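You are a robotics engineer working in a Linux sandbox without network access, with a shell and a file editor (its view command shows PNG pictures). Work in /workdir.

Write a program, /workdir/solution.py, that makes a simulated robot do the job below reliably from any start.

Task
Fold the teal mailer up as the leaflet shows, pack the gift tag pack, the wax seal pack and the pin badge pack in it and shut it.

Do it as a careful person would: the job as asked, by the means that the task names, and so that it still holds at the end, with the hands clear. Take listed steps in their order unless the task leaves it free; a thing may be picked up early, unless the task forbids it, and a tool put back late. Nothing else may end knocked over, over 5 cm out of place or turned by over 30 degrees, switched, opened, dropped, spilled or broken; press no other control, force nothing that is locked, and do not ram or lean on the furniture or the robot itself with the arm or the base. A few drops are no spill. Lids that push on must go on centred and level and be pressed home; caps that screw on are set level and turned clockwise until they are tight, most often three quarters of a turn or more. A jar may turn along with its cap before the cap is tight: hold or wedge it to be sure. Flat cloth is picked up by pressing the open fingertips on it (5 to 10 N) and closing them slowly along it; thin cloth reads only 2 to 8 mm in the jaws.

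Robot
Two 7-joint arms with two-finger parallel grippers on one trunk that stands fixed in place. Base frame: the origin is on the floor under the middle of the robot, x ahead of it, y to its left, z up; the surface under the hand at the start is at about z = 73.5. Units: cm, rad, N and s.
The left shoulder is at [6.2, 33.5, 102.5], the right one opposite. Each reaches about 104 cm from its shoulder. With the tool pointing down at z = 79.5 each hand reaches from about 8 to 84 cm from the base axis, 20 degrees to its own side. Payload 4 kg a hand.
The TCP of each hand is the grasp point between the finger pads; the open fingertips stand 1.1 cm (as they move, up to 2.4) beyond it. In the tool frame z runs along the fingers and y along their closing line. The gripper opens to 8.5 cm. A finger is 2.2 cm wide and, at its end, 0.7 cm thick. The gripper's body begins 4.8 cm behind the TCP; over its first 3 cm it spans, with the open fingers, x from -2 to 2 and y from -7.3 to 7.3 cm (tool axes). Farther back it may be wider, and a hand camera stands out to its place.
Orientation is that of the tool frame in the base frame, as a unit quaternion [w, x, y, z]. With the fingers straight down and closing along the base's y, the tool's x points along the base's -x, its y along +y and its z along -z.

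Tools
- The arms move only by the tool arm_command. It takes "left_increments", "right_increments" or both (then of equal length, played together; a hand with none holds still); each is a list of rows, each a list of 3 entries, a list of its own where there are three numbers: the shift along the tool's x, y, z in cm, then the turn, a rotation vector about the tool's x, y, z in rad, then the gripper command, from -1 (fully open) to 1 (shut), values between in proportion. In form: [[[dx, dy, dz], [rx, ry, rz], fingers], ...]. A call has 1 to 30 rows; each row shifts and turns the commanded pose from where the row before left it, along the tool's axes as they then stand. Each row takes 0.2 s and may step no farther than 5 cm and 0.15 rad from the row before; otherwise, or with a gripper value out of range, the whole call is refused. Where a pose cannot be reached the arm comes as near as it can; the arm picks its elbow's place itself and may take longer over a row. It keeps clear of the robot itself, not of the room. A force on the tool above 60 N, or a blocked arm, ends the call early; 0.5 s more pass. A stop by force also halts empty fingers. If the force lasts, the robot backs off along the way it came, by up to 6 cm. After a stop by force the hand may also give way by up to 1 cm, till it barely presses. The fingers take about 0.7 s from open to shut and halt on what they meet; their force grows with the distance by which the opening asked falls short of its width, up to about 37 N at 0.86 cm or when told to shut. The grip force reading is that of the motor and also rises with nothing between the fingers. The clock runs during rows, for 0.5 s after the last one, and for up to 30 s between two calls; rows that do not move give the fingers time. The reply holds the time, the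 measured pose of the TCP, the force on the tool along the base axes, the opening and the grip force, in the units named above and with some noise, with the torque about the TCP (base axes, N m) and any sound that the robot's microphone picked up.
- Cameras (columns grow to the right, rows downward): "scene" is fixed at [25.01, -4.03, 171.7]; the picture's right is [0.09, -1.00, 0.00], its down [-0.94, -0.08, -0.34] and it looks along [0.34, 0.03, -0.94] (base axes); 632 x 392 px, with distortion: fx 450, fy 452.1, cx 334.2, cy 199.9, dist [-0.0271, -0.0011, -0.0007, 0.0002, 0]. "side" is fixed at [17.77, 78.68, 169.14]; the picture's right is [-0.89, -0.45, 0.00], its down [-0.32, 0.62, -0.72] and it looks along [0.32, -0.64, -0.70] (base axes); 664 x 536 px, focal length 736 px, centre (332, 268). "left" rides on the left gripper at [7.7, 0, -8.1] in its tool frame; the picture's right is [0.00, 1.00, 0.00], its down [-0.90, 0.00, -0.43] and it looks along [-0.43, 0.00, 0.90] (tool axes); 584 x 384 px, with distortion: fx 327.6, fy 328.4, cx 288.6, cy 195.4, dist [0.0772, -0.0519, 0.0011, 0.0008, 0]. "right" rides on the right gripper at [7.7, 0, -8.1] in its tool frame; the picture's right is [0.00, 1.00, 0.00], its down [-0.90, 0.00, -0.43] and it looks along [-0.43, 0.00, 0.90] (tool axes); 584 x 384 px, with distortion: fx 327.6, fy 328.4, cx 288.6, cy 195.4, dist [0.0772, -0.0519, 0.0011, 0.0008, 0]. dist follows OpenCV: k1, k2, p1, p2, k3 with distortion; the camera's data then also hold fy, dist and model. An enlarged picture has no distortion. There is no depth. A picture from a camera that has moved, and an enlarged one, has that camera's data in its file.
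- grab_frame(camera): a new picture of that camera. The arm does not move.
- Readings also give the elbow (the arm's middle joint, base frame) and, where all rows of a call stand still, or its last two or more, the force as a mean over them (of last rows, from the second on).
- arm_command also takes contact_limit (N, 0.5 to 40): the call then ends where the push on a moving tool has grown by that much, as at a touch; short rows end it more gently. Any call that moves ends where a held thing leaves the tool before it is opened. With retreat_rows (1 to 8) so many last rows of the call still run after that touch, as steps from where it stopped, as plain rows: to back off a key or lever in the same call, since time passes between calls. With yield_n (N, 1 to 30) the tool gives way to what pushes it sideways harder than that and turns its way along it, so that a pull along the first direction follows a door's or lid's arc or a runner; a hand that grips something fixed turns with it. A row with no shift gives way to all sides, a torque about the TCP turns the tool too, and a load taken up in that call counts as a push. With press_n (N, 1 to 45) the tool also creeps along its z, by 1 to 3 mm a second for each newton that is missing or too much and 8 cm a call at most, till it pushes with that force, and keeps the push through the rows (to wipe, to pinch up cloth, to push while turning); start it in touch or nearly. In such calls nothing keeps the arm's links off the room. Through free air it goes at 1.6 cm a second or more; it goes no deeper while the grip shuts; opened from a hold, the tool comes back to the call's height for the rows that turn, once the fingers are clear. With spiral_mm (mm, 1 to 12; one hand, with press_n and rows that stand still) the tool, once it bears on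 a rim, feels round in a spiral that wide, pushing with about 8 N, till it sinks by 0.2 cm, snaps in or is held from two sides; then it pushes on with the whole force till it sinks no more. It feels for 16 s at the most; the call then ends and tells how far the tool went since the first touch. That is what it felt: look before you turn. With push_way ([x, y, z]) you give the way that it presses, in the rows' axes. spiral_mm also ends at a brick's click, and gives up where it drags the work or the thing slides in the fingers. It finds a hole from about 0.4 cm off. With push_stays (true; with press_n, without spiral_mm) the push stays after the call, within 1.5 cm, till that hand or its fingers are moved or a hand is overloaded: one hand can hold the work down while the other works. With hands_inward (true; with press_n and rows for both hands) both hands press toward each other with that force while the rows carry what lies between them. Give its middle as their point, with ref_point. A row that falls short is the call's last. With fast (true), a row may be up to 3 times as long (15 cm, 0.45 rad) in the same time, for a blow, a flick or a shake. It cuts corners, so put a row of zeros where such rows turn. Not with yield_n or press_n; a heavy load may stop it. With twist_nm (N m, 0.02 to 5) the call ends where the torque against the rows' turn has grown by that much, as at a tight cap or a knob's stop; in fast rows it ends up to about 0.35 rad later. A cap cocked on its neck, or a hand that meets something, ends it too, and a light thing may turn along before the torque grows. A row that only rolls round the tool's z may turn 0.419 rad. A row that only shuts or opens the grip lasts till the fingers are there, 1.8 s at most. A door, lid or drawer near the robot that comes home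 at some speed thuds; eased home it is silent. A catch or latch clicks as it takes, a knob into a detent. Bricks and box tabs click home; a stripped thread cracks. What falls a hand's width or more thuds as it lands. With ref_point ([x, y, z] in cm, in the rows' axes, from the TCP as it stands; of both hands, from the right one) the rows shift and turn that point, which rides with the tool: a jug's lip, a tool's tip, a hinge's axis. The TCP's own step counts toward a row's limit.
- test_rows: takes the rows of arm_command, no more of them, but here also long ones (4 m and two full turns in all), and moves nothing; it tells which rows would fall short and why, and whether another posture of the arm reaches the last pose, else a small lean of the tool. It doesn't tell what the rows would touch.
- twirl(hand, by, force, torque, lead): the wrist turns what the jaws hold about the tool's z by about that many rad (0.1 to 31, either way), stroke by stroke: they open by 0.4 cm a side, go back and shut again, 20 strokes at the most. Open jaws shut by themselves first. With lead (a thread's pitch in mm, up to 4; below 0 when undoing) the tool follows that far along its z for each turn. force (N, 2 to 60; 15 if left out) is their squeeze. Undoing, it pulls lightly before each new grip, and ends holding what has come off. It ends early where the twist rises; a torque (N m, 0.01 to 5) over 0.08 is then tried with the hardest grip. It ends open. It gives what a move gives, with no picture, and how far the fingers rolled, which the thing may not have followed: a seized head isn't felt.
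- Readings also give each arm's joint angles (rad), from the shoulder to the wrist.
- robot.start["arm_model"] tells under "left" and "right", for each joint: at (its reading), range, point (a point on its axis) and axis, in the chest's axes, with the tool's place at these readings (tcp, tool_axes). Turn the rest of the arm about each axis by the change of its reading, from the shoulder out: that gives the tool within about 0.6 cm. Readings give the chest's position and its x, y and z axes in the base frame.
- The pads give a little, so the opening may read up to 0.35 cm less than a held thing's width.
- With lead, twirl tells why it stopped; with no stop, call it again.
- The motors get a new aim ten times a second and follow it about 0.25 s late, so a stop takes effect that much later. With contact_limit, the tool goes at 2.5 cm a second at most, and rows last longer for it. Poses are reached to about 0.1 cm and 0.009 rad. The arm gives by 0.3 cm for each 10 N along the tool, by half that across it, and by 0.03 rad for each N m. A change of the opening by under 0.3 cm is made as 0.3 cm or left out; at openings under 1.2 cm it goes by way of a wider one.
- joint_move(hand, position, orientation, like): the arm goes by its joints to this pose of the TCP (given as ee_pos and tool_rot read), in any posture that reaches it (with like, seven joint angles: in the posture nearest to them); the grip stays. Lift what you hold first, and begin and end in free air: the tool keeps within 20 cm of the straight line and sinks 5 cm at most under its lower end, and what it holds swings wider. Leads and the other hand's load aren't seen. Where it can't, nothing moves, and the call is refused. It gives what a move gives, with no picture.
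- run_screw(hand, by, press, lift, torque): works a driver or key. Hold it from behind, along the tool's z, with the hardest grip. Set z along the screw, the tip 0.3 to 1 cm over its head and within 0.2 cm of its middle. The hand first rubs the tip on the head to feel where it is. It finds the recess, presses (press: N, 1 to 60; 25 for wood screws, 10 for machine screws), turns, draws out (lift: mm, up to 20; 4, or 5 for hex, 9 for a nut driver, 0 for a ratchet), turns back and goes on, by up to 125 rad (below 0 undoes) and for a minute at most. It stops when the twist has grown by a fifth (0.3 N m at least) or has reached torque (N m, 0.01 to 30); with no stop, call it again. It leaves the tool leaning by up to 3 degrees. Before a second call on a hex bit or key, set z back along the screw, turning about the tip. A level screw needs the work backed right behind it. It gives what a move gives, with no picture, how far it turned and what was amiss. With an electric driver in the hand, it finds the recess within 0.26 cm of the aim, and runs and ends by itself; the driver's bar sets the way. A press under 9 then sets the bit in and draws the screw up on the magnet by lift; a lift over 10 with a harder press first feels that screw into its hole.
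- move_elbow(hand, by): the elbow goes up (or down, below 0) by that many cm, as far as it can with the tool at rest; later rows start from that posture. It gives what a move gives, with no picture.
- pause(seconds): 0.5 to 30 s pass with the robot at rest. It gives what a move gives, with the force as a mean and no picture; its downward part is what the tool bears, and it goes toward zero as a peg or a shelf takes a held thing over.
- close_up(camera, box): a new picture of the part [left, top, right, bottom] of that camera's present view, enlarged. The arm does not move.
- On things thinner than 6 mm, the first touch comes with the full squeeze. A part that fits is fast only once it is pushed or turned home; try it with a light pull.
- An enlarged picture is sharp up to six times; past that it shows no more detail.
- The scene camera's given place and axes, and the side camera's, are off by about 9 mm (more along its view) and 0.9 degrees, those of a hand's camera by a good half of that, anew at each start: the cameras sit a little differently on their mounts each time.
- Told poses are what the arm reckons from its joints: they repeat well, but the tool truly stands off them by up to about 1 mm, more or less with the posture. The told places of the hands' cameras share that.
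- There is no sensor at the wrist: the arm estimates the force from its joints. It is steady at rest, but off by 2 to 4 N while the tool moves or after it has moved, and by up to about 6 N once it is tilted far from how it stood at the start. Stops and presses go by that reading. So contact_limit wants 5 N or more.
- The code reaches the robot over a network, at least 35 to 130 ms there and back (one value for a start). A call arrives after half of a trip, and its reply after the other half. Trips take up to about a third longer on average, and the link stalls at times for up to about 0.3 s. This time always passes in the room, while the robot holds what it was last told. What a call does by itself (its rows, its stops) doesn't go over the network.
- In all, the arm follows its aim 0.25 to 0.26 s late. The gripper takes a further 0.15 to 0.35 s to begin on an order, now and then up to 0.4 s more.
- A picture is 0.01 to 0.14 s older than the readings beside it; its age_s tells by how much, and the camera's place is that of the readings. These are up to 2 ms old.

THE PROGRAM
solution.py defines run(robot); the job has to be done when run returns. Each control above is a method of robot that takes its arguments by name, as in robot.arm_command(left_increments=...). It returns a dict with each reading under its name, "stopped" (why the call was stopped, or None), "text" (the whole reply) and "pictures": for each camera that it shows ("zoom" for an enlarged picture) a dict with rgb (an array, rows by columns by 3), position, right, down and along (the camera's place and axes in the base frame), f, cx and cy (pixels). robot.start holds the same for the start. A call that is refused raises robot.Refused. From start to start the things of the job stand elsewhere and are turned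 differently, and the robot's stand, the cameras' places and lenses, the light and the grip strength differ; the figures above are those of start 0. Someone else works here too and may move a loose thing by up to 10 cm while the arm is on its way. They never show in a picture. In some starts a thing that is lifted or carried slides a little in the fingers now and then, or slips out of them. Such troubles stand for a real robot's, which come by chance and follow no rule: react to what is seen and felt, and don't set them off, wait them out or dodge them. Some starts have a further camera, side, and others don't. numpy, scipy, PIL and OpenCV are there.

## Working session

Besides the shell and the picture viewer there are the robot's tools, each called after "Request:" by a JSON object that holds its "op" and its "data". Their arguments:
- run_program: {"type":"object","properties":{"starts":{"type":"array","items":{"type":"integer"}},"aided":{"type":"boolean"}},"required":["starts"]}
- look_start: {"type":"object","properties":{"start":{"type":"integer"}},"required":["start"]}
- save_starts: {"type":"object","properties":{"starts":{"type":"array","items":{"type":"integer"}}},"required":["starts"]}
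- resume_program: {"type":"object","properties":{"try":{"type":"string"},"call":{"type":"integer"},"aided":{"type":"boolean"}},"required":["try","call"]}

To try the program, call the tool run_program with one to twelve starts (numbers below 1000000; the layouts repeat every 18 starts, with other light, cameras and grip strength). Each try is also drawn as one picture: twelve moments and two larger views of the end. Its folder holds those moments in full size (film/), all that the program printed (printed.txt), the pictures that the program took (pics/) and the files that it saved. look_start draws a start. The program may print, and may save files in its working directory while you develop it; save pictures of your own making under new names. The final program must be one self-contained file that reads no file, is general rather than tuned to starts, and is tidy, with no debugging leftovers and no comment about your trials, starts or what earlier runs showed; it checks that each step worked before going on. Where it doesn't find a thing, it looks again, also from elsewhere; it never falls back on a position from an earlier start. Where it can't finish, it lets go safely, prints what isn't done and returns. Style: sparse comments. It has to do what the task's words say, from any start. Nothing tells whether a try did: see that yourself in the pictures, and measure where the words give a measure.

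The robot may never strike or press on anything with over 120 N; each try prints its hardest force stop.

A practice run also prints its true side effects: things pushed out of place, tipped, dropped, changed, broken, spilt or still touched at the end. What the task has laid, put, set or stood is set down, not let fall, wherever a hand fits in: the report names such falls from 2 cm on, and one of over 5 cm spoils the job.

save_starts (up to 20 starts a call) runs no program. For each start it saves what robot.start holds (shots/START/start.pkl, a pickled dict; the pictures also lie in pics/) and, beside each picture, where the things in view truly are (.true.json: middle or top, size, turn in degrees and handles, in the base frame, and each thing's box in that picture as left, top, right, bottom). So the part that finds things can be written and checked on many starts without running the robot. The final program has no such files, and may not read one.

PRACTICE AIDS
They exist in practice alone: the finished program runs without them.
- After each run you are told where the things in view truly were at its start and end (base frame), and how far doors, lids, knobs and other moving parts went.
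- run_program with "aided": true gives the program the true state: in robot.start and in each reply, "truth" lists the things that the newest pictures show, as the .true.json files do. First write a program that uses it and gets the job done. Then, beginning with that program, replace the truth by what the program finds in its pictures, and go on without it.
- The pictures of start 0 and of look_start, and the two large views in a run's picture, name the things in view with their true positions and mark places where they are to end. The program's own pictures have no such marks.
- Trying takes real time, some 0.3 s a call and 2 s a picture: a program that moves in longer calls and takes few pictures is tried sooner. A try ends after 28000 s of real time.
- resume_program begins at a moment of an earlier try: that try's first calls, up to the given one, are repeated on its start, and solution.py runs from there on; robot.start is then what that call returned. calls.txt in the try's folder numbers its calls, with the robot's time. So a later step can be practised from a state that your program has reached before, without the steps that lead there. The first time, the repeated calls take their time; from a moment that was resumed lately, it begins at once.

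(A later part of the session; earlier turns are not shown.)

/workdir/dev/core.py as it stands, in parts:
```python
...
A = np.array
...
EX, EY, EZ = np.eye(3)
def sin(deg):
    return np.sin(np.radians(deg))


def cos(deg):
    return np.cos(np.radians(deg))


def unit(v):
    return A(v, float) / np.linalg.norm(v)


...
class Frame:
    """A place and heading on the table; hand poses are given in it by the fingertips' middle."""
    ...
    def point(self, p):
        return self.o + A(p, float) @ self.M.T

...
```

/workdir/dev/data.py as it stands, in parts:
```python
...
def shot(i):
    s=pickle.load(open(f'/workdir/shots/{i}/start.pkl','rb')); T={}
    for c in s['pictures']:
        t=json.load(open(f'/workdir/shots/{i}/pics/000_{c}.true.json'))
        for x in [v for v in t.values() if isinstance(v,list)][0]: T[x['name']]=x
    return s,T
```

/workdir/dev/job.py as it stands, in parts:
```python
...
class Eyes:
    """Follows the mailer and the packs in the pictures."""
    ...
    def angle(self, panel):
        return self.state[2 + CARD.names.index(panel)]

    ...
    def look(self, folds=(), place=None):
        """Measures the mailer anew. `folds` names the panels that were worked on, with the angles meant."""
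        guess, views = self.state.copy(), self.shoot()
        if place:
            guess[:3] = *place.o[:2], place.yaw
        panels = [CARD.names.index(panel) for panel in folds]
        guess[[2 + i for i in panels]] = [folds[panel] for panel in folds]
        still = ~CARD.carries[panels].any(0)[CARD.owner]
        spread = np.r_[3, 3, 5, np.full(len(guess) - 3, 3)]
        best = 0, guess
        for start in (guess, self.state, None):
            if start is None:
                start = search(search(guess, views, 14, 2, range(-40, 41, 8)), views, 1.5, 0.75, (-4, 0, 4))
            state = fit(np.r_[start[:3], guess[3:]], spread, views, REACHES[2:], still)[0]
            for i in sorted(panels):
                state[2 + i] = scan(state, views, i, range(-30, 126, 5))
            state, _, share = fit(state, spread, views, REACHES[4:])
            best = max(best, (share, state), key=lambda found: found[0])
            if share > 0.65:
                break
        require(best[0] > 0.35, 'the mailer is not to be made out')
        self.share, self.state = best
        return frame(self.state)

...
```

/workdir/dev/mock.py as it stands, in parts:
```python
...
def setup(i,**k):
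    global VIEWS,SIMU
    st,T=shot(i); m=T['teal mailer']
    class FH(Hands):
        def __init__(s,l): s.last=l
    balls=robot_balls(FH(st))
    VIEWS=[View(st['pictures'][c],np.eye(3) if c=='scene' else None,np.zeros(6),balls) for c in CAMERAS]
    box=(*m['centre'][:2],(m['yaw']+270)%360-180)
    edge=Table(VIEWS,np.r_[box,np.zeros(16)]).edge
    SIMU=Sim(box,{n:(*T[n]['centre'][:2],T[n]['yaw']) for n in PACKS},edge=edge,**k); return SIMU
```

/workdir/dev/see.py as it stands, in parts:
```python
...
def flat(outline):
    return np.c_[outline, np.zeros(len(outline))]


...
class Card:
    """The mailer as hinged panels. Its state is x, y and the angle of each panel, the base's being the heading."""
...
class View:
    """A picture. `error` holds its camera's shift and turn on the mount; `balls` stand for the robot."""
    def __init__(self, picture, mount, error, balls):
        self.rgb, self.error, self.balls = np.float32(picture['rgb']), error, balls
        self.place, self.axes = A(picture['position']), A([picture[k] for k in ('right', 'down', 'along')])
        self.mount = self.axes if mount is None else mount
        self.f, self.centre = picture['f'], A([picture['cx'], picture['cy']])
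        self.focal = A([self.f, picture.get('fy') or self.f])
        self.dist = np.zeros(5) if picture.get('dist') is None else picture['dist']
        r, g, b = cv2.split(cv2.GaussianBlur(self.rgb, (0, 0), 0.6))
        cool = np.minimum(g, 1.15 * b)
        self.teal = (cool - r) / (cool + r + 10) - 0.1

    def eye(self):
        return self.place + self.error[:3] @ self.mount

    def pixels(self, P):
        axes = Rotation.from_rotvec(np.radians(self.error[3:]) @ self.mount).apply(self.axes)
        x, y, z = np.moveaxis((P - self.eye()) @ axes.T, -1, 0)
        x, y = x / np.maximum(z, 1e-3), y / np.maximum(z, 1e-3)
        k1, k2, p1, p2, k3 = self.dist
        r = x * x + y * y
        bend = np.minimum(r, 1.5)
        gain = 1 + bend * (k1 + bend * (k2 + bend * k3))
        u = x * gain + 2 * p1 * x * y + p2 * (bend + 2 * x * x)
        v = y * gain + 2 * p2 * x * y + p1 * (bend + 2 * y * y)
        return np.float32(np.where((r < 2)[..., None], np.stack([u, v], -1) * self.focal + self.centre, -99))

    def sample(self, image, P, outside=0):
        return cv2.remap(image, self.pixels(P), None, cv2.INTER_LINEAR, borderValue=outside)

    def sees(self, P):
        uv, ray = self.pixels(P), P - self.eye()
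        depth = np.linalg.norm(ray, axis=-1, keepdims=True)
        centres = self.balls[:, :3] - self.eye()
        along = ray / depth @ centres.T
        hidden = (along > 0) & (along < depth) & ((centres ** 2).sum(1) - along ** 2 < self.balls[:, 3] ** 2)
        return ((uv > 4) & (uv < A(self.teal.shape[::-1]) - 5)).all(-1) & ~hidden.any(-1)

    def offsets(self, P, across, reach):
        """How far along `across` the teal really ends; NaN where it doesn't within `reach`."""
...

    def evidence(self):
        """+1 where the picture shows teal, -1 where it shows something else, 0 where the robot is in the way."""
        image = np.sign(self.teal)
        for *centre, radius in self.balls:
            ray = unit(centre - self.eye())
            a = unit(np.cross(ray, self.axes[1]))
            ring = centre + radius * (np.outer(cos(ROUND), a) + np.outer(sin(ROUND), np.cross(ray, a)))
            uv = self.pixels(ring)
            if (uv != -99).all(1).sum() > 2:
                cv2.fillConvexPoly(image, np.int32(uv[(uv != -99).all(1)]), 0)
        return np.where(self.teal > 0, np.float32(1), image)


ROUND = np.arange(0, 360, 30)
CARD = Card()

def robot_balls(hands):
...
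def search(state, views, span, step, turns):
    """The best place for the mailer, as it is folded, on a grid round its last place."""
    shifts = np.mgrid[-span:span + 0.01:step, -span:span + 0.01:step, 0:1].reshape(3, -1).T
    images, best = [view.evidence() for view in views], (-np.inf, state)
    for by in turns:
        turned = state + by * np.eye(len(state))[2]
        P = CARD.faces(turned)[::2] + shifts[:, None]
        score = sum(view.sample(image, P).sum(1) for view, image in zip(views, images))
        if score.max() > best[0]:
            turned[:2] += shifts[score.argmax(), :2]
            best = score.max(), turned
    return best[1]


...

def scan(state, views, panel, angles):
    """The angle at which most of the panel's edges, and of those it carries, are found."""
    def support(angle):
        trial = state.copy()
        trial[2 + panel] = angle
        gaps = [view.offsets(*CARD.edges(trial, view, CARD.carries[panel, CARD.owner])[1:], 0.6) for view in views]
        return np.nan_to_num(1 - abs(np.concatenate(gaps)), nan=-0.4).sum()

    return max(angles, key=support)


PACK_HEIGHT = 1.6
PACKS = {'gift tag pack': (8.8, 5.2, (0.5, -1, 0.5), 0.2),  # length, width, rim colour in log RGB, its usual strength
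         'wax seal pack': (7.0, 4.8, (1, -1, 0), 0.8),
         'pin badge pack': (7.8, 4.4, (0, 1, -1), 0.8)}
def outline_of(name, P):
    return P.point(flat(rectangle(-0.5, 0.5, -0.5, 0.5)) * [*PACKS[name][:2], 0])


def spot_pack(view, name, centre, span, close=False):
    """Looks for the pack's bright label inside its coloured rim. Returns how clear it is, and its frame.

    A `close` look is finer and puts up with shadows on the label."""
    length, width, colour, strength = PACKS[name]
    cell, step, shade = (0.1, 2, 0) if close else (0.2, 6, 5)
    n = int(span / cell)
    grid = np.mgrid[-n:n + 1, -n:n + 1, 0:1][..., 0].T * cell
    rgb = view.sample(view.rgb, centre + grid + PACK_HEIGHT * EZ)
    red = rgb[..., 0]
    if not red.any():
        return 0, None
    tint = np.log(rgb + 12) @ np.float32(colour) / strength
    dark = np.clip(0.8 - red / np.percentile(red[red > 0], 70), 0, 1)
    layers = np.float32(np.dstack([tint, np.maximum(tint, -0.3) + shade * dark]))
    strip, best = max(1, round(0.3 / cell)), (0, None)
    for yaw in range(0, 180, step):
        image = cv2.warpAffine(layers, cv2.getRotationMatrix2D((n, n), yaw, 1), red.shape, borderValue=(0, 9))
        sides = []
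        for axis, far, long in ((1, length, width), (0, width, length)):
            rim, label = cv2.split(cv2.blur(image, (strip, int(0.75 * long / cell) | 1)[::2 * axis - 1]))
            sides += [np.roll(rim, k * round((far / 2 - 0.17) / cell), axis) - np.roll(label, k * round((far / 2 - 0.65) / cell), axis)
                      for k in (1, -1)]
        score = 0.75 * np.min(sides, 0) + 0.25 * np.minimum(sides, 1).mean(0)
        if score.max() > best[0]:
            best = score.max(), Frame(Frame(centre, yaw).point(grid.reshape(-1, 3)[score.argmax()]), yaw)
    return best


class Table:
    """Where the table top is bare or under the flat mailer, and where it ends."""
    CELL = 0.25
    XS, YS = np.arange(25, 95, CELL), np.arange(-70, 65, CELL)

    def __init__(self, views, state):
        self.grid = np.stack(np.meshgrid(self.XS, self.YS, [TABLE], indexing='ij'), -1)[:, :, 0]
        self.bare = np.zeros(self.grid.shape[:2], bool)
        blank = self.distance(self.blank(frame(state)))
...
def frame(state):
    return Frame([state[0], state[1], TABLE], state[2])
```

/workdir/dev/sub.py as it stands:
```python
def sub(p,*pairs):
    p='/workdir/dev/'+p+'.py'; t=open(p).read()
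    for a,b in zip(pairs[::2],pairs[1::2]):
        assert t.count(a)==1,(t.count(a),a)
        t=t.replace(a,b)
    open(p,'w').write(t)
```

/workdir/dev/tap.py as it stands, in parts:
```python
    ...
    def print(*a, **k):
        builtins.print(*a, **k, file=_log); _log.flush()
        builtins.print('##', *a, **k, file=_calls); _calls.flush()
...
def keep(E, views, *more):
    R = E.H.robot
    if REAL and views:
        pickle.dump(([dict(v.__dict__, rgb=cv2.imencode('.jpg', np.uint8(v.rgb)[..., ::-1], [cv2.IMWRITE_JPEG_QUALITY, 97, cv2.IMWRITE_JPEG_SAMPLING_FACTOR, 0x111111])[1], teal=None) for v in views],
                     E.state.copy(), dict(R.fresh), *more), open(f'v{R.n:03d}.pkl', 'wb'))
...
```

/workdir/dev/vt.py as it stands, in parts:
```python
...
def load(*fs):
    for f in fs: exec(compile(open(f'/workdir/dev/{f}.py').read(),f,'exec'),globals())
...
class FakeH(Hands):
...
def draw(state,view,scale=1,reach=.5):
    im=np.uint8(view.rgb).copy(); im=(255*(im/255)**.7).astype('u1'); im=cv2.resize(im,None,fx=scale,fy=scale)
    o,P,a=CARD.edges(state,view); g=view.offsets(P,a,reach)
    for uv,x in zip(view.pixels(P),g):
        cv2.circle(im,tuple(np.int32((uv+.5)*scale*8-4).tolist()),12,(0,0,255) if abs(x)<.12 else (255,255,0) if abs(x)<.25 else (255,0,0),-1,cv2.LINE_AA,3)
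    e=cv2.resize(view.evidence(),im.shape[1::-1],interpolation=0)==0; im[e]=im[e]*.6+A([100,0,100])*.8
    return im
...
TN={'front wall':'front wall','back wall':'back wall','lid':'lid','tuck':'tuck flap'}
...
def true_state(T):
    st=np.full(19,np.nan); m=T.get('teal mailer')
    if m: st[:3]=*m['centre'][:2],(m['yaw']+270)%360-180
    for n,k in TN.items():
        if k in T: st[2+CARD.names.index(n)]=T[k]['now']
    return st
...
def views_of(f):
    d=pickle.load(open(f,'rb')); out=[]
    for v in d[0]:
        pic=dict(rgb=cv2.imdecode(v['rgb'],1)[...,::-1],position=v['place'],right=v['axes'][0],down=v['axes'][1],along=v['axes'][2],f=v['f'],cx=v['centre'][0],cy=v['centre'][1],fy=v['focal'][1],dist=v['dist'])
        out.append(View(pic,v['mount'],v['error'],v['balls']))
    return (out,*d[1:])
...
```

View /workdir/v/a.png

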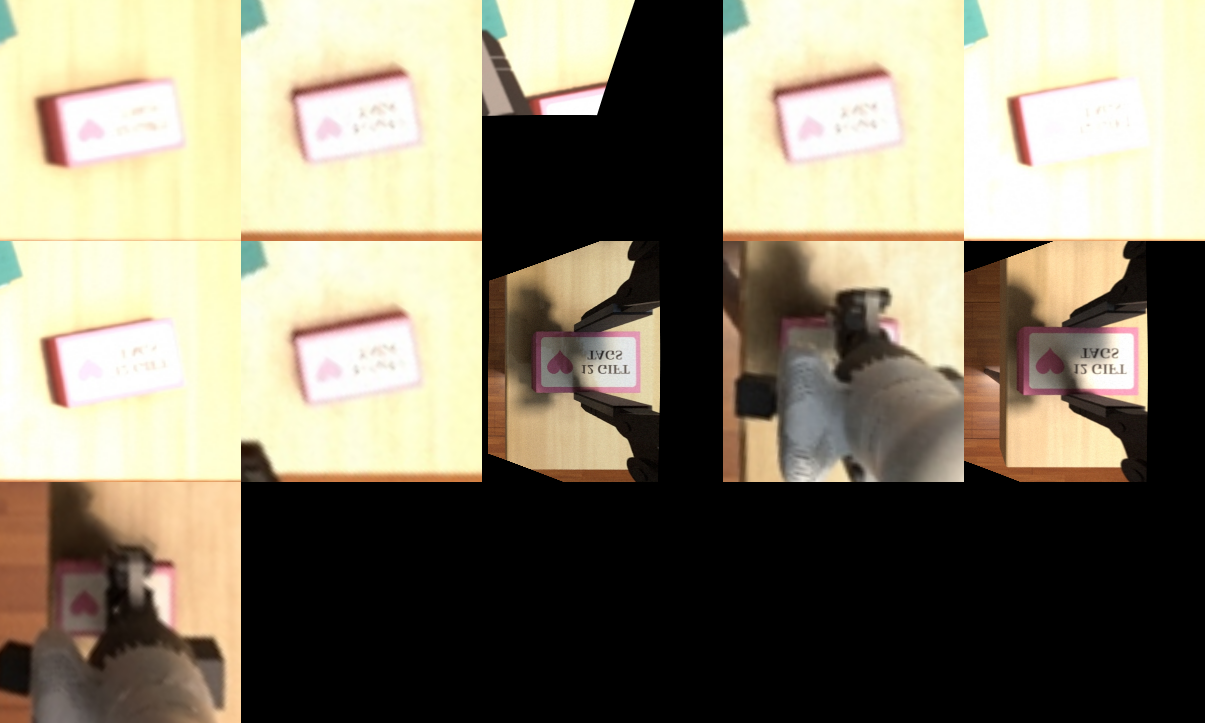

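```bash
cd /workdir; cat dev/data.py; nproc; cat > dev/packset.py <<'E'
exec(open('/workdir/dev/vt.py').read())
import json
def build():
    S=[]
    for i in range(36):
        st=pickle.load(open(f'/workdir/shots/{i}/start.pkl','rb'))
        T={}
        for f in glob.glob(f'/workdir/shots/{i}/**/*.true.json',recursive=True):
            d=json.load(open(f)); d=d if isinstance(d,list) else d.get('things',d)
            for t in d: T[t['name']]=t
        balls=robot_balls(FakeH(st))
        for c in ('left','right','scene'):
            S.append((f's{i}{c[0]}',View(st['pictures'][c],np.eye(3) if c=='scene' else None,np.zeros(6),balls),T))
    for r in sorted(glob.glob('/workdir/runs/02[3-9]_*')):
        for f in sorted(glob.glob(r+'/v*.pkl')):
            V,st,T,*m=views_of(f)
            n=int(f[-7:-4])
            if n<13 and len(V)>3 or len(V)==1 or r.endswith('023_start12') and n<40:
                S+=[(r.split('/')[-1].replace('_start','.')+f'#{n}.{k}',v,T) for k,v in enumerate(V)]
    return S
E
cat > /tmp/a.py <<'E'
exec(open('/workdir/dev/packset.py').read())
S=build(); print(len(S))
for tag,v,T in S:
    t=T.get('gift tag pack')
    if not t: continue
    P=Frame([*t['centre'][:2],75.1],t['yaw']); pts=P.point([[0,2.43,0],[0,-2.43,0],[4.23,0,0],[-4.23,0,0],[-1,1.8,0],[0,5,0],[0,-5,0]])
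    if not v.sees(pts[:5]).all(): continue
    c=v.sample(v.rgb,pts[None])[0].round().astype(int)
    if c[4,1]>235: print(tag,*c)
E
python3 /tmp/a.py
```

```text
import pickle,json,numpy as np,glob
def shot(i):
    s=pickle.load(open(f'/workdir/shots/{i}/start.pkl','rb')); T={}
    for c in s['pictures']:
        t=json.load(open(f'/workdir/shots/{i}/pics/000_{c}.true.json'))
        for x in [v for v in t.values() if isinstance(v,list)][0]: T[x['name']]=x
    return s,T
2
197
s0l [239 153 175] [230 157 176] [204 174 132] [245 244 238] [246 245 235] [210 176 124] [235 215 172]
s0s [253 252 250] [247 228 186] [213 206 196] [232 205 162] [255 239 245] [229 199 153] [251 248 215]
s1l [253 174 199] [249 176 195] [254 254 252] [243 210 166] [254 254 254] [246 215 172] [253 223 178]
s2l [253 226 242] [147  84  89] [255 254 255] [105  68  67] [252 254 252] [252 229 179] [237 210 160]
s2s [255 229 232] [113  54  56] [47 40 32] [249 190 203] [255 249 242] [255 226 176] [231 191 140]
s4l [242 170 188] [245 186 186] [228 192 148] [255 251 250] [254 253 252] [246 213 169] [253 224 175]
s5l [237 161 178] [235 158 171] [244 241 226] [237 208 169] [243 244 230] [241 224 184] [230 202 154]
s6l [245 229 247] [126  71  85] [209 166 168] [244 224 244] [239 247 252] [235 222 188] [228 212 179]
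s7l [254 176 199] [249 185 202] [255 255 255] [223 188 154] [255 255 255] [255 226 179] [254 226 169]
s11l [252 215 205] [242 195 155] [212 166 128] [254 232 218] [249 239 218] [238 202 159] [241 201 150]
s12l [255 255 255] [158 103  77] [255 255 255] [161  71  64] [252 239 249] [255 255 198] [255 255 208]
s12s [255 255 218] [255 254 253] [255 252 251] [210 162 148] [255 255 217] [255 255 215] [226 183 149]
s16l [252 223 218] [251 219 236] [253 222 211] [255 251 255] [255 253 255] [254 254 232] [254 242 203]
s17l [221 140 160] [252 218 223] [241 158 180] [254 242 236] [255 242 238] [183 151 110] [230 201 154]
s18l [247 202 216] [250 205 203] [254 254 254] [132  75  63] [254 254 254] [253 217 165] [254 244 197]
s19l [249 249 253] [242 227 195] [243 190 212] [231 190 205] [245 244 249] [249 237 209] [186 138  97]
s20l [249 189 199] [187 118 129] [255 233 186] [247 161 179] [254 255 245] [251 223 177] [255 239 203]
s23l [255 252 248] [230 206 172] [100  50  58] [245 188 212] [255 253 249] [233 206 167] [242 219 183]
s24s [231 205 208] [200 155 159] [244 243 240] [162 149 138] [246 243 245] [241 243 226] [244 234 195]
s25l [252 156 169] [244 155 163] [255 251 230] [193 153 110] [255 249 226] [234 193 149] [230 185 135]
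s27l [244 212 227] [241 197 186] [249 240 247] [197 129 145] [248 251 254] [244 219 174] [245 226 180]
s28l [253 253 235] [224 195 152] [238 158 174] [221 145 161] [251 251 236] [198 166 120] [243 219 171]
s31l [254 207 232] [248 212 232] [254 255 254] [167 127 128] [255 255 255] [244 228 183] [255 255 230]
s33l [250 154 169] [249 159 170] [241 161 158] [247 187 185] [255 249 228] [226 187 135] [238 199 145]
s34l [234 172 182] [231 175 195] [232 173 196] [236 159 186] [251 251 252] [243 225 186] [195 171 139]
s35l [251 188 201] [252 193 175] [255 243 239] [115 144 141] [255 255 247] [240 199 151] [255 218 164]
023.0#11.2 [238 186 199] [236 198 191] [232 183 176] [244 210 223] [254 253 252] [229 197 150] [250 233 189]
023.12#6.0 [255 254 255] [201 138 136] [255 255 255] [221 140 149] [255 253 254] [255 254 196] [255 255 200]
023.12#6.2 [250 237 226] [252 216 221] [250 231 216] [254 228 235] [255 254 254] [253 253 203] [254 249 203]
023.12#11.0 [254 238 246] [234 171 179] [252 246 239] [253 204 215] [255 255 255] [253 251 191] [255 255 200]
023.12#11.2 [250 238 230] [249 208 213] [250 231 216] [254 231 237] [255 254 254] [253 253 203] [254 250 204]
023.12#11.5 [251 236 228] [249 205 215] [250 230 217] [255 230 236] [254 254 254] [253 252 204] [252 249 205]
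023.12#15.2 [248 237 229] [250 208 216] [251 234 221] [252 233 239] [254 254 255] [252 251 203] [253 250 204]
023.12#20.2 [247 234 225] [250 208 215] [249 231 217] [253 230 235] [254 253 254] [253 252 203] [253 249 206]
023.12#25.2 [247 234 226] [250 209 216] [249 230 217] [254 237 244] [254 254 254] [254 254 204] [253 249 204]
023.12#30.0 [255 244 253] [253 222 235] [254 254 252] [255 234 245] [255 255 255] [255 254 223] [255 255 222]
023.12#30.2 [249 234 224] [250 205 218] [251 232 219] [255 234 237] [255 254 255] [253 253 203] [254 250 206]
023.12#35.0 [252 231 243] [254 213 227] [254 244 243] [255 224 237] [255 255 255] [254 254 210] [253 254 210]
023.12#35.2 [248 234 225] [250 205 217] [249 230 217] [255 233 240] [254 252 254] [253 251 200] [253 247 202]
023.12#203.0 [255 254 254] [254 243 251] [255 255 255] [254 249 253] [255 255 255] [254 255 240] [254 255 236]
023.12#238.0 [252 230 243] [255 218 232] [252 240 245] [255 227 242] [255 255 255] [255 255 217] [254 255 216]
023.12#273.0 [254 250 255] [255 240 251] [255 255 253] [254 247 253] [254 254 254] [255 255 235] [255 255 235]
023.12#308.0 [253 235 246] [255 217 229] [253 244 244] [255 233 246] [255 255 255] [255 255 221] [255 255 216]
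023.12#343.0 [254 249 254] [255 232 244] [255 255 255] [254 249 253] [253 253 253] [255 254 233] [255 255 232]
023.15#11.2 [230 175 186] [236 181 178] [225 176 170] [242 185 202] [255 253 252] [220 190 148] [240 209 162]
023.2#11.0 [252 179 209] [253 182 201] [244 183 194] [252 177 202] [252 251 252] [255 237 189] [246 221 167]
023.2#11.2 [246 192 187] [249 188 203] [246 194 193] [244 193 203] [255 241 241] [252 228 179] [201 160 113]
023.2#11.5 [222 158 164] [244 180 196] [239 181 184] [231 166 178] [255 238 234] [214 185 147] [198 158 113]
023.2#14.0 [254 179 210] [250 162 191] [248 192 197] [220 141 172] [254 255 254] [252 237 190] [248 227 175]
023.2#228.0 [251 191 219] [254 164 199] [254 204 213] [231 145 184] [255 255 254] [186 150 109] [247 221 162]
023.4#11.0 [249 186 202] [252 195 184] [239 172 176] [247 191 203] [255 255 255] [240 205 162] [252 226 177]
023.4#11.2 [244 167 175] [238 172 163] [247 188 180] [222 156 154] [255 240 230] [240 192 144] [255 216 165]
023.8#11.2 [230 177 169] [217 162 175] [252 235 242] [139 101  96] [254 245 243] [245 223 175] [151 129  94]
```

```bash
cd /workdir; python3 - <<'E'
s=open('dev/packset.py').read()
a=s.index("        st=pickle.load"); b=s.index("        balls=")
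s=s[:a]+"        st,T=shot(i)\n"+s[b:]
open('dev/packset.py','w').write(s)
E
cat > dev/pk.py <<'E'
def spot_pack2(view, name, centre, span, close=False, maps=False):
    length, width, colour, strength = PACKS[name]
    cell, step, shade = (0.1, 2, 0) if close else (0.2, 6, 5)
    n = int(span / cell)
    grid = np.mgrid[-n:n + 1, -n:n + 1, 0:1][..., 0].T * cell
    rgb = view.sample(view.rgb, centre + grid + PACK_HEIGHT * EZ)
    red = rgb[..., 0]
    if not red.any():
        return 0, None
    tint = (np.log(rgb + 12) - K1 * np.log(262 - rgb)) @ np.float32(colour) / strength
    dark = np.clip(0.8 - red / np.percentile(red[red > 0], 70), 0, 1)
    glare = np.clip((rgb.min(2) - 240) / 10, 0, 1)
    layers = np.float32(np.dstack([tint, np.maximum(tint, -0.3) + shade * dark, glare]))
    strip, best = max(1, round(0.3 / cell)), (0, None)
    for yaw in range(0, 180, step):
        image = cv2.warpAffine(layers, cv2.getRotationMatrix2D((n, n), yaw, 1), red.shape, borderValue=(0, 9))
        sides = []
        for axis, far, long in ((1, length, width), (0, width, length)):
            rim, label, glare = cv2.split(cv2.blur(image, (strip, int(0.75 * long / cell) | 1)[::2 * axis - 1]))
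            for k in (1, -1):
                def at(im, d): return np.roll(im, k * round((far / 2 + d) / cell), axis)
                sides.append(at(rim, -0.17) - at(label, -0.65) + K2 * at(glare, -0.65) * np.clip(at(rim, -0.17) - at(rim, 0.5), 0, 1))
        score = 0.75 * np.min(sides, 0) + 0.25 * np.minimum(sides, 1).mean(0)
        if maps:
            best = np.maximum(0 if yaw == 0 else best, cv2.warpAffine(score, cv2.getRotationMatrix2D((n, n), -yaw, 1), red.shape, flags=0))
        elif score.max() > best[0]:
            best = score.max(), Frame(Frame(centre, yaw).point(grid.reshape(-1, 3)[score.argmax()]), yaw)
    return (best, centre + grid) if maps else best
E
cat > dev/pktest.py <<'E'
exec(open('/workdir/dev/packset.py').read()); load('pk')
K1,K2,GAIN=map(float,sys.argv[1:4]); names=[n for n in PACKS if n[:3] in sys.argv[4:]]
cv2.setNumThreads(1)
S=build()
for name in names:
    tr=[];fa=[]
    for tag,v,T in S:
        t=T.get(name)
        if tag.startswith('023.12') and tag.endswith('.2') and '#11' not in tag: continue
        if GAIN!=1: v.rgb=np.minimum(v.rgb*GAIN,255); 
        r=spot_pack2(v,name,A([62,-3,73.5]),45,False,True)
        if r[1] is None: continue
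        m,G=r
        if t:
            d=np.linalg.norm(G[...,:2]-t['centre'][:2],axis=2)
            P=Frame([*t['centre'][:2],75.1],t['yaw'])
            if v.sees(np.r_[outline_of(name,P),[P.o]]).all(): tr.append((round(float(m[d<2.2].max()),2),tag))
            f=np.where(d>5,m,0); fa.append((round(float(f.max()),2),tag,G.reshape(-1,3)[f.argmax()][:2].round().tolist()))
    if GAIN!=1: S=build()
    tr.sort(); fa.sort(reverse=True)
    print(sys.argv[1:4],name,len(tr),'median',tr[len(tr)//2][0],'\n true',' '.join(f'{b}:{a}' for a,b in tr[:14]),'\n false',' '.join(f'{b}:{a}{c}' for a,b,c in fa[:7]))
E
(time python3 dev/pktest.py 0 0 1 gif) > /tmp/p1 2>&1 & python3 dev/pktest.py .15 .5 1 gif > /tmp/p2; wait; cat /tmp/p1 /tmp/p2
```

```text
['0', '0', '1'] gift tag pack 73 median 0.6 
 true s27s:0.05 s4s:0.05 s9s:0.05 023.12#203.0:0.08 023.12#273.0:0.09 023.12#343.0:0.09 023.12#30.0:0.1 023.12#6.0:0.1 s2s:0.1 023.12#11.0:0.11 023.12#308.0:0.12 s12s:0.12 023.12#11.2:0.13 023.12#11.5:0.13 
 false s13s:0.21[54.0, -23.0] s3r:0.17[46.0, -24.0] s8r:0.16[62.0, -22.0] s28r:0.15[38.0, -28.0] s26r:0.15[61.0, -22.0] s30r:0.14[65.0, -28.0] s22r:0.13[64.0, -18.0]

real	0m53.645s
user	0m48.889s
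sys	0m3.725s
['.15', '.5', '1'] gift tag pack 73 median 0.87 
 true s2s:0.08 s4s:0.08 s9s:0.11 s35s:0.24 s27s:0.27 s10s:0.28 s6s:0.32 023.12#203.0:0.41 023.12#273.0:0.44 s0s:0.44 s24l:0.46 023.0#11.2:0.47 023.12#343.0:0.49 023.12#30.0:0.52 
 false s13s:0.21[54.0, -23.0] s21s:0.2[45.0, -22.0] s3r:0.18[46.0, -24.0] s30r:0.18[65.0, -28.0] s28r:0.16[38.0, -28.0] s26r:0.16[61.0, -22.0] s8r:0.15[62.0, -22.0]
```

```bash
cd /workdir; (python3 dev/pktest.py .15 .5 1.3 gif;python3 dev/pktest.py .15 .5 1 wax pin; python3 dev/pktest.py 0 0 1 wax pin ) > /tmp/p1 2>&1 & (python3 dev/pktest.py .15 .5 1.6 gif;python3 dev/pktest.py .15 .5 1.4 wax pin;python3 dev/pktest.py .15 .5 .6 gif ) > /tmp/p2; wait; cat /tmp/p1 /tmp/p2 | cut -c1-250
```

```text
['.15', '.5', '1.3'] gift tag pack 73 median 0.95 
 true s4s:0.0 s27s:0.06 023.12#203.0:0.08 023.12#273.0:0.08 023.12#343.0:0.08 023.12#238.0:0.1 023.12#308.0:0.1 s9s:0.1 023.12#30.0:0.12 023.12#11.2:0.13 023.12#11.5:0.13 023.12#35.0:0.13 s12s:0.13 s31l:0.13 
 false s28s:0.26[38.0, -31.0] s22r:0.25[65.0, -15.0] 023.8#43.0:0.25[64.0, -22.0] s7r:0.22[47.0, -32.0] s32r:0.22[52.0, -27.0] s1s:0.22[51.0, -22.0] s4r:0.21[65.0, -15.0]
['.15', '.5', '1'] wax seal pack 83 median 0.64 
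 true s31s:0.07 s20s:0.08 s26s:0.15 s35s:0.21 s33s:0.27 023.4#11.5:0.32 s11r:0.32 023.4#11.2:0.33 s10s:0.37 s1s:0.37 s27s:0.37 s8r:0.39 023.12#11.2:0.4 s12s:0.4 
 false s28s:0.27[39.0, 25.0] s17l:0.25[66.0, 24.0] s34l:0.24[53.0, 27.0] s32l:0.24[46.0, 31.0] s1l:0.23[54.0, 31.0] s18l:0.23[48.0, 23.0] 023.2#228.0:0.23[62.0, 19.0]
['.15', '.5', '1'] pin badge pack 93 median 0.46 
 true 023.4#264.0:0.04 s31s:0.05 s9s:0.06 s20s:0.07 s4s:0.08 s27s:0.17 s16s:0.23 s26s:0.23 s19s:0.24 s35s:0.24 s30s:0.26 s32s:0.26 s34r:0.26 s8r:0.26 
 false s21r:0.16[44.0, -24.0] s31r:0.14[54.0, -26.0] s12r:0.13[64.0, -27.0] 023.0#11.1:0.13[53.0, -34.0] s28l:0.12[40.0, 26.0] s26r:0.12[61.0, -23.0] s33s:0.11[75.0, -19.0]
['0', '0', '1'] wax seal pack 83 median 0.57 
 true s31s:0.05 s20s:0.08 s26s:0.18 s33s:0.28 s35s:0.31 s11r:0.32 s27s:0.34 s1s:0.37 s29r:0.37 s10s:0.39 s27r:0.4 s29s:0.4 023.15#11.1:0.41 s31r:0.41 
 false s13l:0.18[55.0, 30.0] s28s:0.17[39.0, 25.0] s32l:0.16[46.0, 31.0] s25l:0.16[53.0, 22.0] s17l:0.16[66.0, 24.0] s28l:0.15[39.0, 26.0] s14l:0.15[46.0, 31.0]
['0', '0', '1'] pin badge pack 93 median 0.42 
 true 023.4#264.0:0.05 s31s:0.05 s20s:0.06 s4s:0.08 s9s:0.08 s26s:0.23 s27s:0.23 s35s:0.23 s16s:0.27 s24s:0.28 023.0#11.2:0.3 s1s:0.3 023.0#11.5:0.31 s0s:0.31 
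 false s31r:0.12[54.0, -26.0] s21r:0.12[44.0, -24.0] s33r:0.11[75.0, -17.0] s8s:0.1[61.0, -23.0] s33s:0.1[75.0, -19.0] s31s:0.1[51.0, -27.0] s24r:0.1[64.0, -24.0]
['.15', '.5', '1.6'] gift tag pack 73 median 0.14 
 true 023.12#203.0:0.06 s27s:0.06 023.12#238.0:0.07 023.12#273.0:0.07 023.12#30.0:0.07 023.12#308.0:0.07 023.12#343.0:0.07 023.12#35.0:0.07 s7l:0.07 s9s:0.07 s24l:0.08 s4s:0.08 s6l:0.08 023.12#11.2:0.09 
 false s21r:0.3[43.0, -18.0] 023.12#6.1:0.28[64.0, -27.0] 023.12#11.1:0.28[64.0, -27.0] s23s:0.27[63.0, -24.0] 023.8#11.5:0.26[64.0, -22.0] s21s:0.24[92.0, -18.0] s14s:0.24[51.0, -29.0]
['.15', '.5', '1.4'] wax seal pack 83 median 1.06 
 true s31s:0.14 s20s:0.15 s26s:0.27 s35s:0.5 s29s:0.56 s1s:0.64 s27s:0.65 s31r:0.65 s33s:0.65 s11r:0.66 s20r:0.72 s27r:0.78 s10s:0.8 s29r:0.8 
 false 023.8#29.0:0.3[43.0, 26.0] 023.8#206.0:0.3[44.0, 28.0] 023.0#200.0:0.28[49.0, 23.0] s14l:0.27[46.0, 31.0] s21l:0.25[46.0, 24.0] 023.8#11.0:0.25[42.0, 25.0] s26s:0.24[41.0, 23.0]
['.15', '.5', '1.4'] pin badge pack 93 median 0.81 
 true s9s:0.09 s31s:0.1 s4s:0.1 s31r:0.13 s20s:0.23 023.12#11.1:0.28 023.4#264.0:0.28 023.12#6.1:0.32 s35s:0.33 s23s:0.41 s27s:0.44 s12r:0.49 s25r:0.49 s29s:0.5 
 false s11r:0.22[79.0, -29.0] s22r:0.21[64.0, -17.0] s21s:0.21[45.0, -23.0] s30s:0.2[64.0, -29.0] s14s:0.2[51.0, -28.0] s33l:0.19[76.0, -17.0] s11s:0.19[78.0, -28.0]
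['.15', '.5', '.6'] gift tag pack 73 median 0.66 
 true s9s:0.04 s27s:0.06 s4s:0.06 023.12#203.0:0.09 023.12#273.0:0.09 023.12#343.0:0.1 023.12#11.0:0.11 023.12#30.0:0.11 023.12#6.0:0.11 s2s:0.11 023.12#308.0:0.14 s12s:0.14 023.12#11.2:0.15 023.12#11.5:0.15 
 false s13s:0.2[54.0, -23.0] s3r:0.17[46.0, -24.0] s8r:0.15[62.0, -22.0] s30r:0.15[65.0, -28.0] s28r:0.15[38.0, -28.0] s26r:0.13[61.0, -22.0] s22r:0.13[64.0, -18.0]
```

```bash
cd /workdir; cat > /tmp/a.py <<'E'
exec(open('/workdir/dev/vt.py').read()); load('pk'); K1,K2=.15,.5
for f in sorted(glob.glob('runs/023_*/v*.pkl')):
    V,st,T,*m=views_of(f)
    if len(V)==1 and isinstance(m[0],str):
        name,c,span=m; t=T[name]; s,P=spot_pack2(V[0],name,c,span); s2,P2=spot_pack2(V[0],name,P.o,7,True)
        print(f[14:],name[:3],f'{s:.2f} {s2:.2f}',(P2.o[:2]-t['centre'][:2]).round(1),round((P2.yaw-t['yaw']+90)%180-90),[round(float(spot_pack2(V[0],o,P.o,7)[0]),2) for o in PACKS if o!=name], end=' | ')
print()
for s in (0,2,4,8,15):
    import re
    L=open(f'runs/023_start{s}/log.txt').read()
    for k,(n,nm) in enumerate(re.findall(r'spot #(\d+) pack (\w+)',L)):
        V,st,T,*m=views_of(f'runs/023_start{s}/v{int(n):03d}.pkl'); name=[x for x in PACKS if x[:3]==nm][0]
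        c=A([st[0],st[1],73.8+1.6*k]); print(s,nm,*[A([spot_pack2(v,o,c,9,True)[0] for v in V]).round(2) for o in sorted(PACKS,key=lambda o:o!=name)])
E
python3 /tmp/a.py
```

```text
0/v014.pkl gif 1.17 1.28 [-0.1 -0.3] 0 [0.14, 0.03] | 0/v028.pkl wax 1.25 1.08 [-0.1 -0. ] 0 [0.14, 0.07] | 0/v200.pkl gif 1.17 1.10 [-0.4 -0.1] 0 [0.16, 0.07] | 0/v221.pkl wax 0.88 0.73 [-0.1 -0. ] 1 [0.13, 0.06] | 0/v242.pkl pin 0.95 0.83 [-0.   0.1] 0 [0.0, 0.04] | 12/v189.pkl pin 0.74 0.75 [-0.2  0.1] -1 [0.0, 0.11] | 12/v196.pkl pin 0.83 0.92 [-0.1  0.1] 0 [0.0, 0.08] | 12/v203.pkl gif 0.41 0.44 [-0.2 -0.1] -3 [0.1, 0.08] | 12/v238.pkl gif 0.83 0.87 [ 0.  -0.1] -1 [0.12, 0.08] | 12/v273.pkl gif 0.43 0.49 [-0.2 -0.1] -3 [0.09, 0.08] | 12/v308.pkl gif 0.85 0.85 [-0.   0.1] 1 [0.11, 0.07] | 12/v343.pkl gif 0.49 0.52 [-0.2 -0. ] -3 [0.1, 0.08] | 15/v014.pkl wax 0.92 0.93 [-0.1  0. ] -1 [0.04, 0.07] | 15/v021.pkl wax 0.97 0.99 [-0.1 -0.1] 1 [0.0, 0.06] | 15/v028.pkl gif 1.10 1.50 [-0.2 -0.2] 0 [0.15, 0.06] | 15/v188.pkl gif 1.72 1.51 [-0.1  0.2] 0 [0.15, 0.05] | 15/v209.pkl wax 1.11 1.01 [-0.  -0.2] -1 [0.08, 0.07] | 15/v230.pkl pin 1.01 1.01 [-0.  -0.1] 2 [0.0, 0.06] | 2/v014.pkl gif 1.32 1.72 [-0.1 -0. ] 1 [0.21, 0.1] | 2/v028.pkl wax 0.90 0.93 [-0.  -0.2] 0 [0.12, 0.05] | 2/v228.pkl gif 1.83 1.73 [-0.  0.] 0 [0.27, 0.08] | 2/v249.pkl wax 1.05 0.90 [ 0.1 -0.1] 0 [0.15, 0.06] | 2/v270.pkl pin 1.17 1.08 [-0.  -0.1] 0 [0.0, 0.04] | 4/v014.pkl pin 0.63 0.61 [0.1 0.1] 0 [0.0, 0.07] | 4/v021.pkl pin 1.04 0.93 [0.1 0. ] -2 [0.07, 0.04] | 4/v024.pkl pin 1.02 1.00 [0.  0.1] 0 [0.06, 0.03] | 4/v243.pkl gif 1.56 1.57 [-0.  -0.1] 1 [0.15, 0.05] | 4/v264.pkl wax 0.67 0.83 [0.1 0.1] 1 [0.14, 0.02] | 4/v285.pkl pin 1.03 0.96 [0.  0.1] 0 [0.06, 0.03] | 8/v014.pkl gif 1.28 1.59 [0. 0.] 1 [0.14, 0.02] | 8/v029.pkl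 gif 1.52 1.57 [-0.   0.1] 1 [0.17, 0.05] | 8/v043.pkl wax 1.06 0.82 [0.1 0.1] 1 [0.09, 0.05] | 8/v206.pkl gif 1.55 1.47 [-0.1 -0.1] 0 [0.15, 0.04] | 8/v227.pkl wax 0.82 0.76 [0.  0.1] 0 [0.14, 0.06] | 8/v248.pkl pin 1.08 0.98 [0.1 0.2] 0 [0.0, 0.04] | 
0 gif [1.18 1.13 0.64] [0.18 0.16 0.16] [0.07 0.07 0.06]
0 wax [0.65 0.55 0.42] [0.12 0.   0.15] [0.07 0.05 0.05]
0 pin [0.68 0.53 0.31] [0 0 0] [0.06 0.05 0.05]
2 gif [1.15 1.12 0.74] [0.2  0.16 0.18] [0.08 0.06 0.05]
2 wax [0.62 0.51 0.36] [0.04 0.   0.42] [0.07 0.06 0.05]
2 pin [0.64 0.47 0.4 ] [0 0 0] [0.05 0.04 0.06]
4 gif [1.11 1.12 0.63] [0.18 0.17 0.17] [0.08 0.07 0.06]
4 wax [0.54 0.58 0.3 ] [0.06 0.02 0.66] [0.07 0.07 0.05]
4 pin [0.61 0.56 0.32] [0.   0.14 0.  ] [0.06 0.05 0.07]
8 gif [1.23 1.04 0.82] [0.15 0.17 0.17] [0.08 0.06 0.07]
8 wax [0.75 0.46 0.53] [0.   0.01 0.09] [0.06 0.06 0.05]
8 pin [0.81 0.48 0.4 ] [0. 0. 0.] [0.05 0.04 0.06]
15 gif [1.21 1.13 0.5 ] [0.16 0.16 0.15] [0.09 0.06 0.06]
15 wax [0.67 0.46 0.35] [0.12 0.01 0.35] [0.06 0.06 0.05]
15 pin [0.71 0.47 0.21] [0 0 0] [0.06 0.06 0.1 ]
```

```bash
cd /workdir; cat > /tmp/e.py <<'E'
exec(open('dev/sub.py').read())
sub('see','''        return np.float32(np.where((r < 2)[..., None], np.stack([u, v], -1) * self.focal + self.centre, -99))
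''','''        return np.float32(np.clip(np.stack([u, v], -1) * self.focal + self.centre, -9999, 9999))
''','''        self.teal = (cool - r) / (cool + r + 10) - 0.1
''','''        self.teal = (cool - r) / (cool + r + 10) - 0.1
        hidden = self.cover(self.ring(ball[:3], ball[3]) for ball in balls)
        self.evidence = np.float32(np.where(self.teal > 0, 1, hidden - 1.0))  # 1 teal, -1 not, 0 behind the robot
''')
s=open('dev/see.py').read()
a=s.index('    def evidence(self):'); b=s.index('CARD = Card()')
s=s[:a]+'''    def ring(self, centre, radius):
        ray, around = unit(centre - self.eye()), np.arange(0, 360, 30)
        a = unit(np.cross(ray, self.axes[1]))
        return centre + radius * (np.outer(cos(around), a) + np.outer(sin(around), np.cross(ray, a)))

    def cover(self, outlines):
        """The pixels that these convex outlines fill."""
        image = np.zeros(self.teal.shape, np.uint8)
        for outline in outlines:
            ahead = (outline - self.eye()) @ self.axes[2] > 0.5
            if ahead.sum() > 2:
                cv2.fillConvexPoly(image, np.int32(self.pixels(outline[ahead]) * 16), 1, shift=4)
        return image

    def overlap(self, state):
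        """The area of teal, less that of other colours, within the mailer's silhouette."""
        outlines = [flat(outline) @ R.T + t for outline, R, t in zip(CARD.outlines, *CARD.place(state))]
        pixel = np.linalg.norm(frame(state).o - self.eye()) / self.f
        return (self.cover(outlines) * self.evidence).sum() * pixel ** 2


'''+s[b:]
a=s.index('def scan('); b=s.index('PACK_HEIGHT =')
s=s[:a]+'''def scan(state, views, panel):
    """The angle at which the panel, with those it carries, best meets the pictured edges and silhouettes."""
    def support(angle):
        trial = state.copy()
        trial[2 + panel] = angle
        gaps = [view.offsets(*CARD.edges(trial, view, CARD.carries[panel, CARD.owner])[1:], 0.6) for view in views]
        edges = np.nan_to_num(1 - abs(np.concatenate(gaps)), nan=-0.4).sum()
        return EW * edges + sum(view.overlap(trial) for view in views) - abs(angle - state[2 + panel]) / PW

    return max(range(-30, 126, 5), key=support)


'''+s[b:]
a=s.index('def spot_pack('); b=s.index('class Table')
s=s[:a]+'''def spot_pack(view, name, centre, span, close=False):
    """Looks for the pack's bright label inside its coloured rim. Returns how clear it is, and its frame.

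    A `close` look is finer and puts up with shadows on the label. In glare the rim also counts against the table."""
    length, width, colour, strength = PACKS[name]
    cell, step, shade = (0.1, 2, 0) if close else (0.2, 6, 5)
    n = int(span / cell)
    grid = np.mgrid[-n:n + 1, -n:n + 1, 0:1][..., 0].T * cell
    rgb = view.sample(view.rgb, centre + grid + PACK_HEIGHT * EZ)
    red = rgb[..., 0]
    if not red.any():
        return 0, None
    tint = (np.log(rgb + 12) - 0.15 * np.log(262 - rgb)) @ np.float32(colour) / strength
    dark = np.clip(0.8 - red / np.percentile(red[red > 0], 70), 0, 1)
    layers = np.float32(np.dstack([tint, np.maximum(tint, -0.3) + shade * dark, np.clip((rgb.min(2) - 240) / 20, 0, 0.5)]))
    strip, best = max(1, round(0.3 / cell)), (0, None)
    for yaw in range(0, 180, step):
        image = cv2.warpAffine(layers, cv2.getRotationMatrix2D((n, n), yaw, 1), red.shape, borderValue=(0, 9))
        sides = []
        for axis, far, long in ((1, length, width), (0, width, length)):
            tint, plain, glare = cv2.split(cv2.blur(image, (strip, int(0.75 * long / cell) | 1)[::2 * axis - 1]))
            for k in (1, -1):
                around, rim, label, white = (np.roll(layer, k * round((far / 2 + out) / cell), axis)
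                                             for layer, out in ((tint, 0.5), (tint, -0.17), (plain, -0.65), (glare, -0.65)))
                sides.append(rim - label + white * np.clip(rim - around, 0, 1))
        score = 0.75 * np.min(sides, 0) + 0.25 * np.minimum(sides, 1).mean(0)
        if score.max() > best[0]:
            best = score.max(), Frame(Frame(centre, yaw).point(grid.reshape(-1, 3)[score.argmax()]), yaw)
    return best


'''+s[b:]
s=s.replace('''    images, best = [view.evidence() for view in views], (-np.inf, state)
''','''    best = -np.inf, state
''').replace("view.sample(image, P).sum(1) for view, image in zip(views, images))","view.sample(view.evidence, P).sum(1) for view in views)")
open('dev/see.py','w').write(s)
sub('job','scan(state, views, i, range(-30, 126, 5))','scan(state, views, i)')
E
python3 /tmp/e.py; sed -i 's/view.evidence()/view.evidence/' dev/vt.py; sed -i 's/teal=None)/teal=None, evidence=None)/' dev/tap.py
cat > dev/relook.py <<'E'
exec(open('/workdir/dev/vt.py').read()); load('moves','job')
EW,PW=float(sys.argv[1]),float(sys.argv[2]); cv2.setNumThreads(1)
def short(k): return ''.join(w[0] for w in k.split()) if ' ' in k else k
for r in sys.argv[3:]:
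    o=[]; prev=None
    for f in sorted(glob.glob(r+'/v*.pkl')):
        V,st,T,*m=views_of(f)
        if len(m)!=3 or not isinstance(m[0],dict): continue
        folds,place,before=m
        if prev is not None: before[3:]=prev[3:]
        if folds:
            E=Eyes(None); E.state=before.copy(); E.shoot=lambda:V
            try: E.look(folds,place and Frame(*place))
            except Trouble: o.append(f[-7:-4]+'FAIL')
            prev=E.state; d=(E.state-true_state(T))[:3]
            o.append(f[-7:-4]+' '+' '.join(f'{short(TN[n])}={E.angle(n):.0f}'+(f"({T[TN[n]]['now']:.0f})" if TN[n] in T else '') for n in folds)+(f' err{d.round(1)}' if (abs(d)>[.35,.35,1.2]).any() else ''))
    print(r,' | '.join(o))
E
time (python3 dev/relook.py 1 20 runs/023_start{0,2} > /tmp/p1 2>&1 & python3 dev/relook.py 1 20 runs/023_start{4,8,15} > /tmp/p2 2>&1; wait); cat /tmp/p1 /tmp/p2
```

```text
runs/023_start0 072 bw=35 | 081 bw=84(84) lbe=-15 rbe=-16(-15) | 087 fw=55(57) err[ 0.3  0.4 -0.9] | 096 fw=87(88) lfe=-25 rfe=-25(-25) | 103 lfe=95(91) | 110 lbe=95(90) | 122 rbe=90(88) | 129 rfe=95(90) | 143 row=42(44) rwt=39(37) riw=4(1) | 165 row=89(90) rwt=91(80) riw=96(99) | 175 low=41 lwt=34 liw=4(1) err[ 0.1 -0.5  0.1] | 197 low=90(90) lwt=90(80) liw=95(99) | 276 tf=50 llw=100(90) rlw=110(103) | 284 tf=55 llw=100(90) rlw=100(103) | 300 tf=55 llw=125(103) rlw=110(104) | 317 lid=28 tf=91 | 325 lid=82 tf=89 | 343 lid=33 tf=97 | 351 lid=38 tf=91 | 368 lid=28 tf=91 | 376 lid=80 tf=85 | 393 lid=28 tf=91 | 401 lid=82 tf=90 | 419 lid=126 tf=40
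runs/023_start2 082 bw=34 | 091 bw=84(83) lbe=-15 rbe=-15(-14) | 112 fw=56(56) | 121 fw=86(86) lfe=-21 rfe=-17(-21) | 128 lfe=90(90) | 135 lbe=91(90) | 147 rbe=86(88) | 154 rfe=95(93) | 168 row=40(44) rwt=65(37) riw=5(1) | 192 row=89(90) rwt=91(80) riw=96(99) | 202 low=41 lwt=39 liw=4(1) err[ 0.3 -0.4  0.4] | 225 low=90(90) lwt=91(80) liw=96(99) | 304 tf=50 llw=100(89) rlw=105(103) | 321 lid=125 tf=70
runs/023_start4 061 bw=35 | 070 bw=84(83) lbe=-15 rbe=-16(-15) | 077FAIL | 077 fw=2(14) err[-4.2  1.8 12.3] | 085 fw=-0 | 103FAIL | 103 fw=-0(39) err[-3.1  0.5  7. ] | 111 fw=15 | 129 fw=64(66) err[ 0.9  0.4 -2.4] | 138 fw=88(87) lfe=-25 rfe=-26(-24) | 145 lfe=90(89) | 152 lbe=95(89) | 164 rbe=91(90) | 171 rfe=90(91) | 185 row=45(44) rwt=35(34) riw=25(8) | 210 row=95(90) rwt=96(80) riw=91(99) | 220 low=43 lwt=39 liw=4(1) | 240 low=90(90) lwt=91(80) liw=95(99) | 319 tf=55 llw=95(89) rlw=100(103) | 336 lid=120 tf=90
runs/023_start8 077 bw=35 | 086 bw=84(84) lbe=-16 rbe=-16(-16) | 092 fw=56(60) | 101 fw=87(87) lfe=-25 rfe=-22(-24) | 108 lfe=95(91) | 115 lbe=91(89) | 127 rbe=90(89) | 134 rfe=90(90) | 148 row=42(44) rwt=38(36) riw=3(1) | 171 row=90(90) rwt=94(80) riw=94(99) | 181 low=41 lwt=38 liw=3(1) err[ 0.5 -0.1  0.7] | 203 low=90(90) lwt=91(81) liw=96(98) | 282 tf=50 llw=100(90) rlw=115(103) | 299 lid=85 tf=90
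runs/023_start15 062 bw=35(35) | 071 bw=85(84) lbe=-19 rbe=-16(-17) | 077 fw=56(59) | 086 fw=86(87) lfe=-22 rfe=-21(-23) | 093 lfe=94(92) | 100 lbe=95(90) | 112 rbe=90(88) | 119 rfe=95(94) | 133 row=40(44) rwt=55(36) riw=15(1) | 155 row=95(90) rwt=94(80) riw=94(99) | 165 low=44 lwt=40 liw=5(1) err[ 0.4 -0.1  0.6] | 185 low=90(90) lwt=91(80) liw=95(99) | 264 tf=50 llw=95(89) rlw=110(103) | 281 lid=125 tf=70
real	0m31.092s
user	0m53.848s
sys	0m0.478s
```

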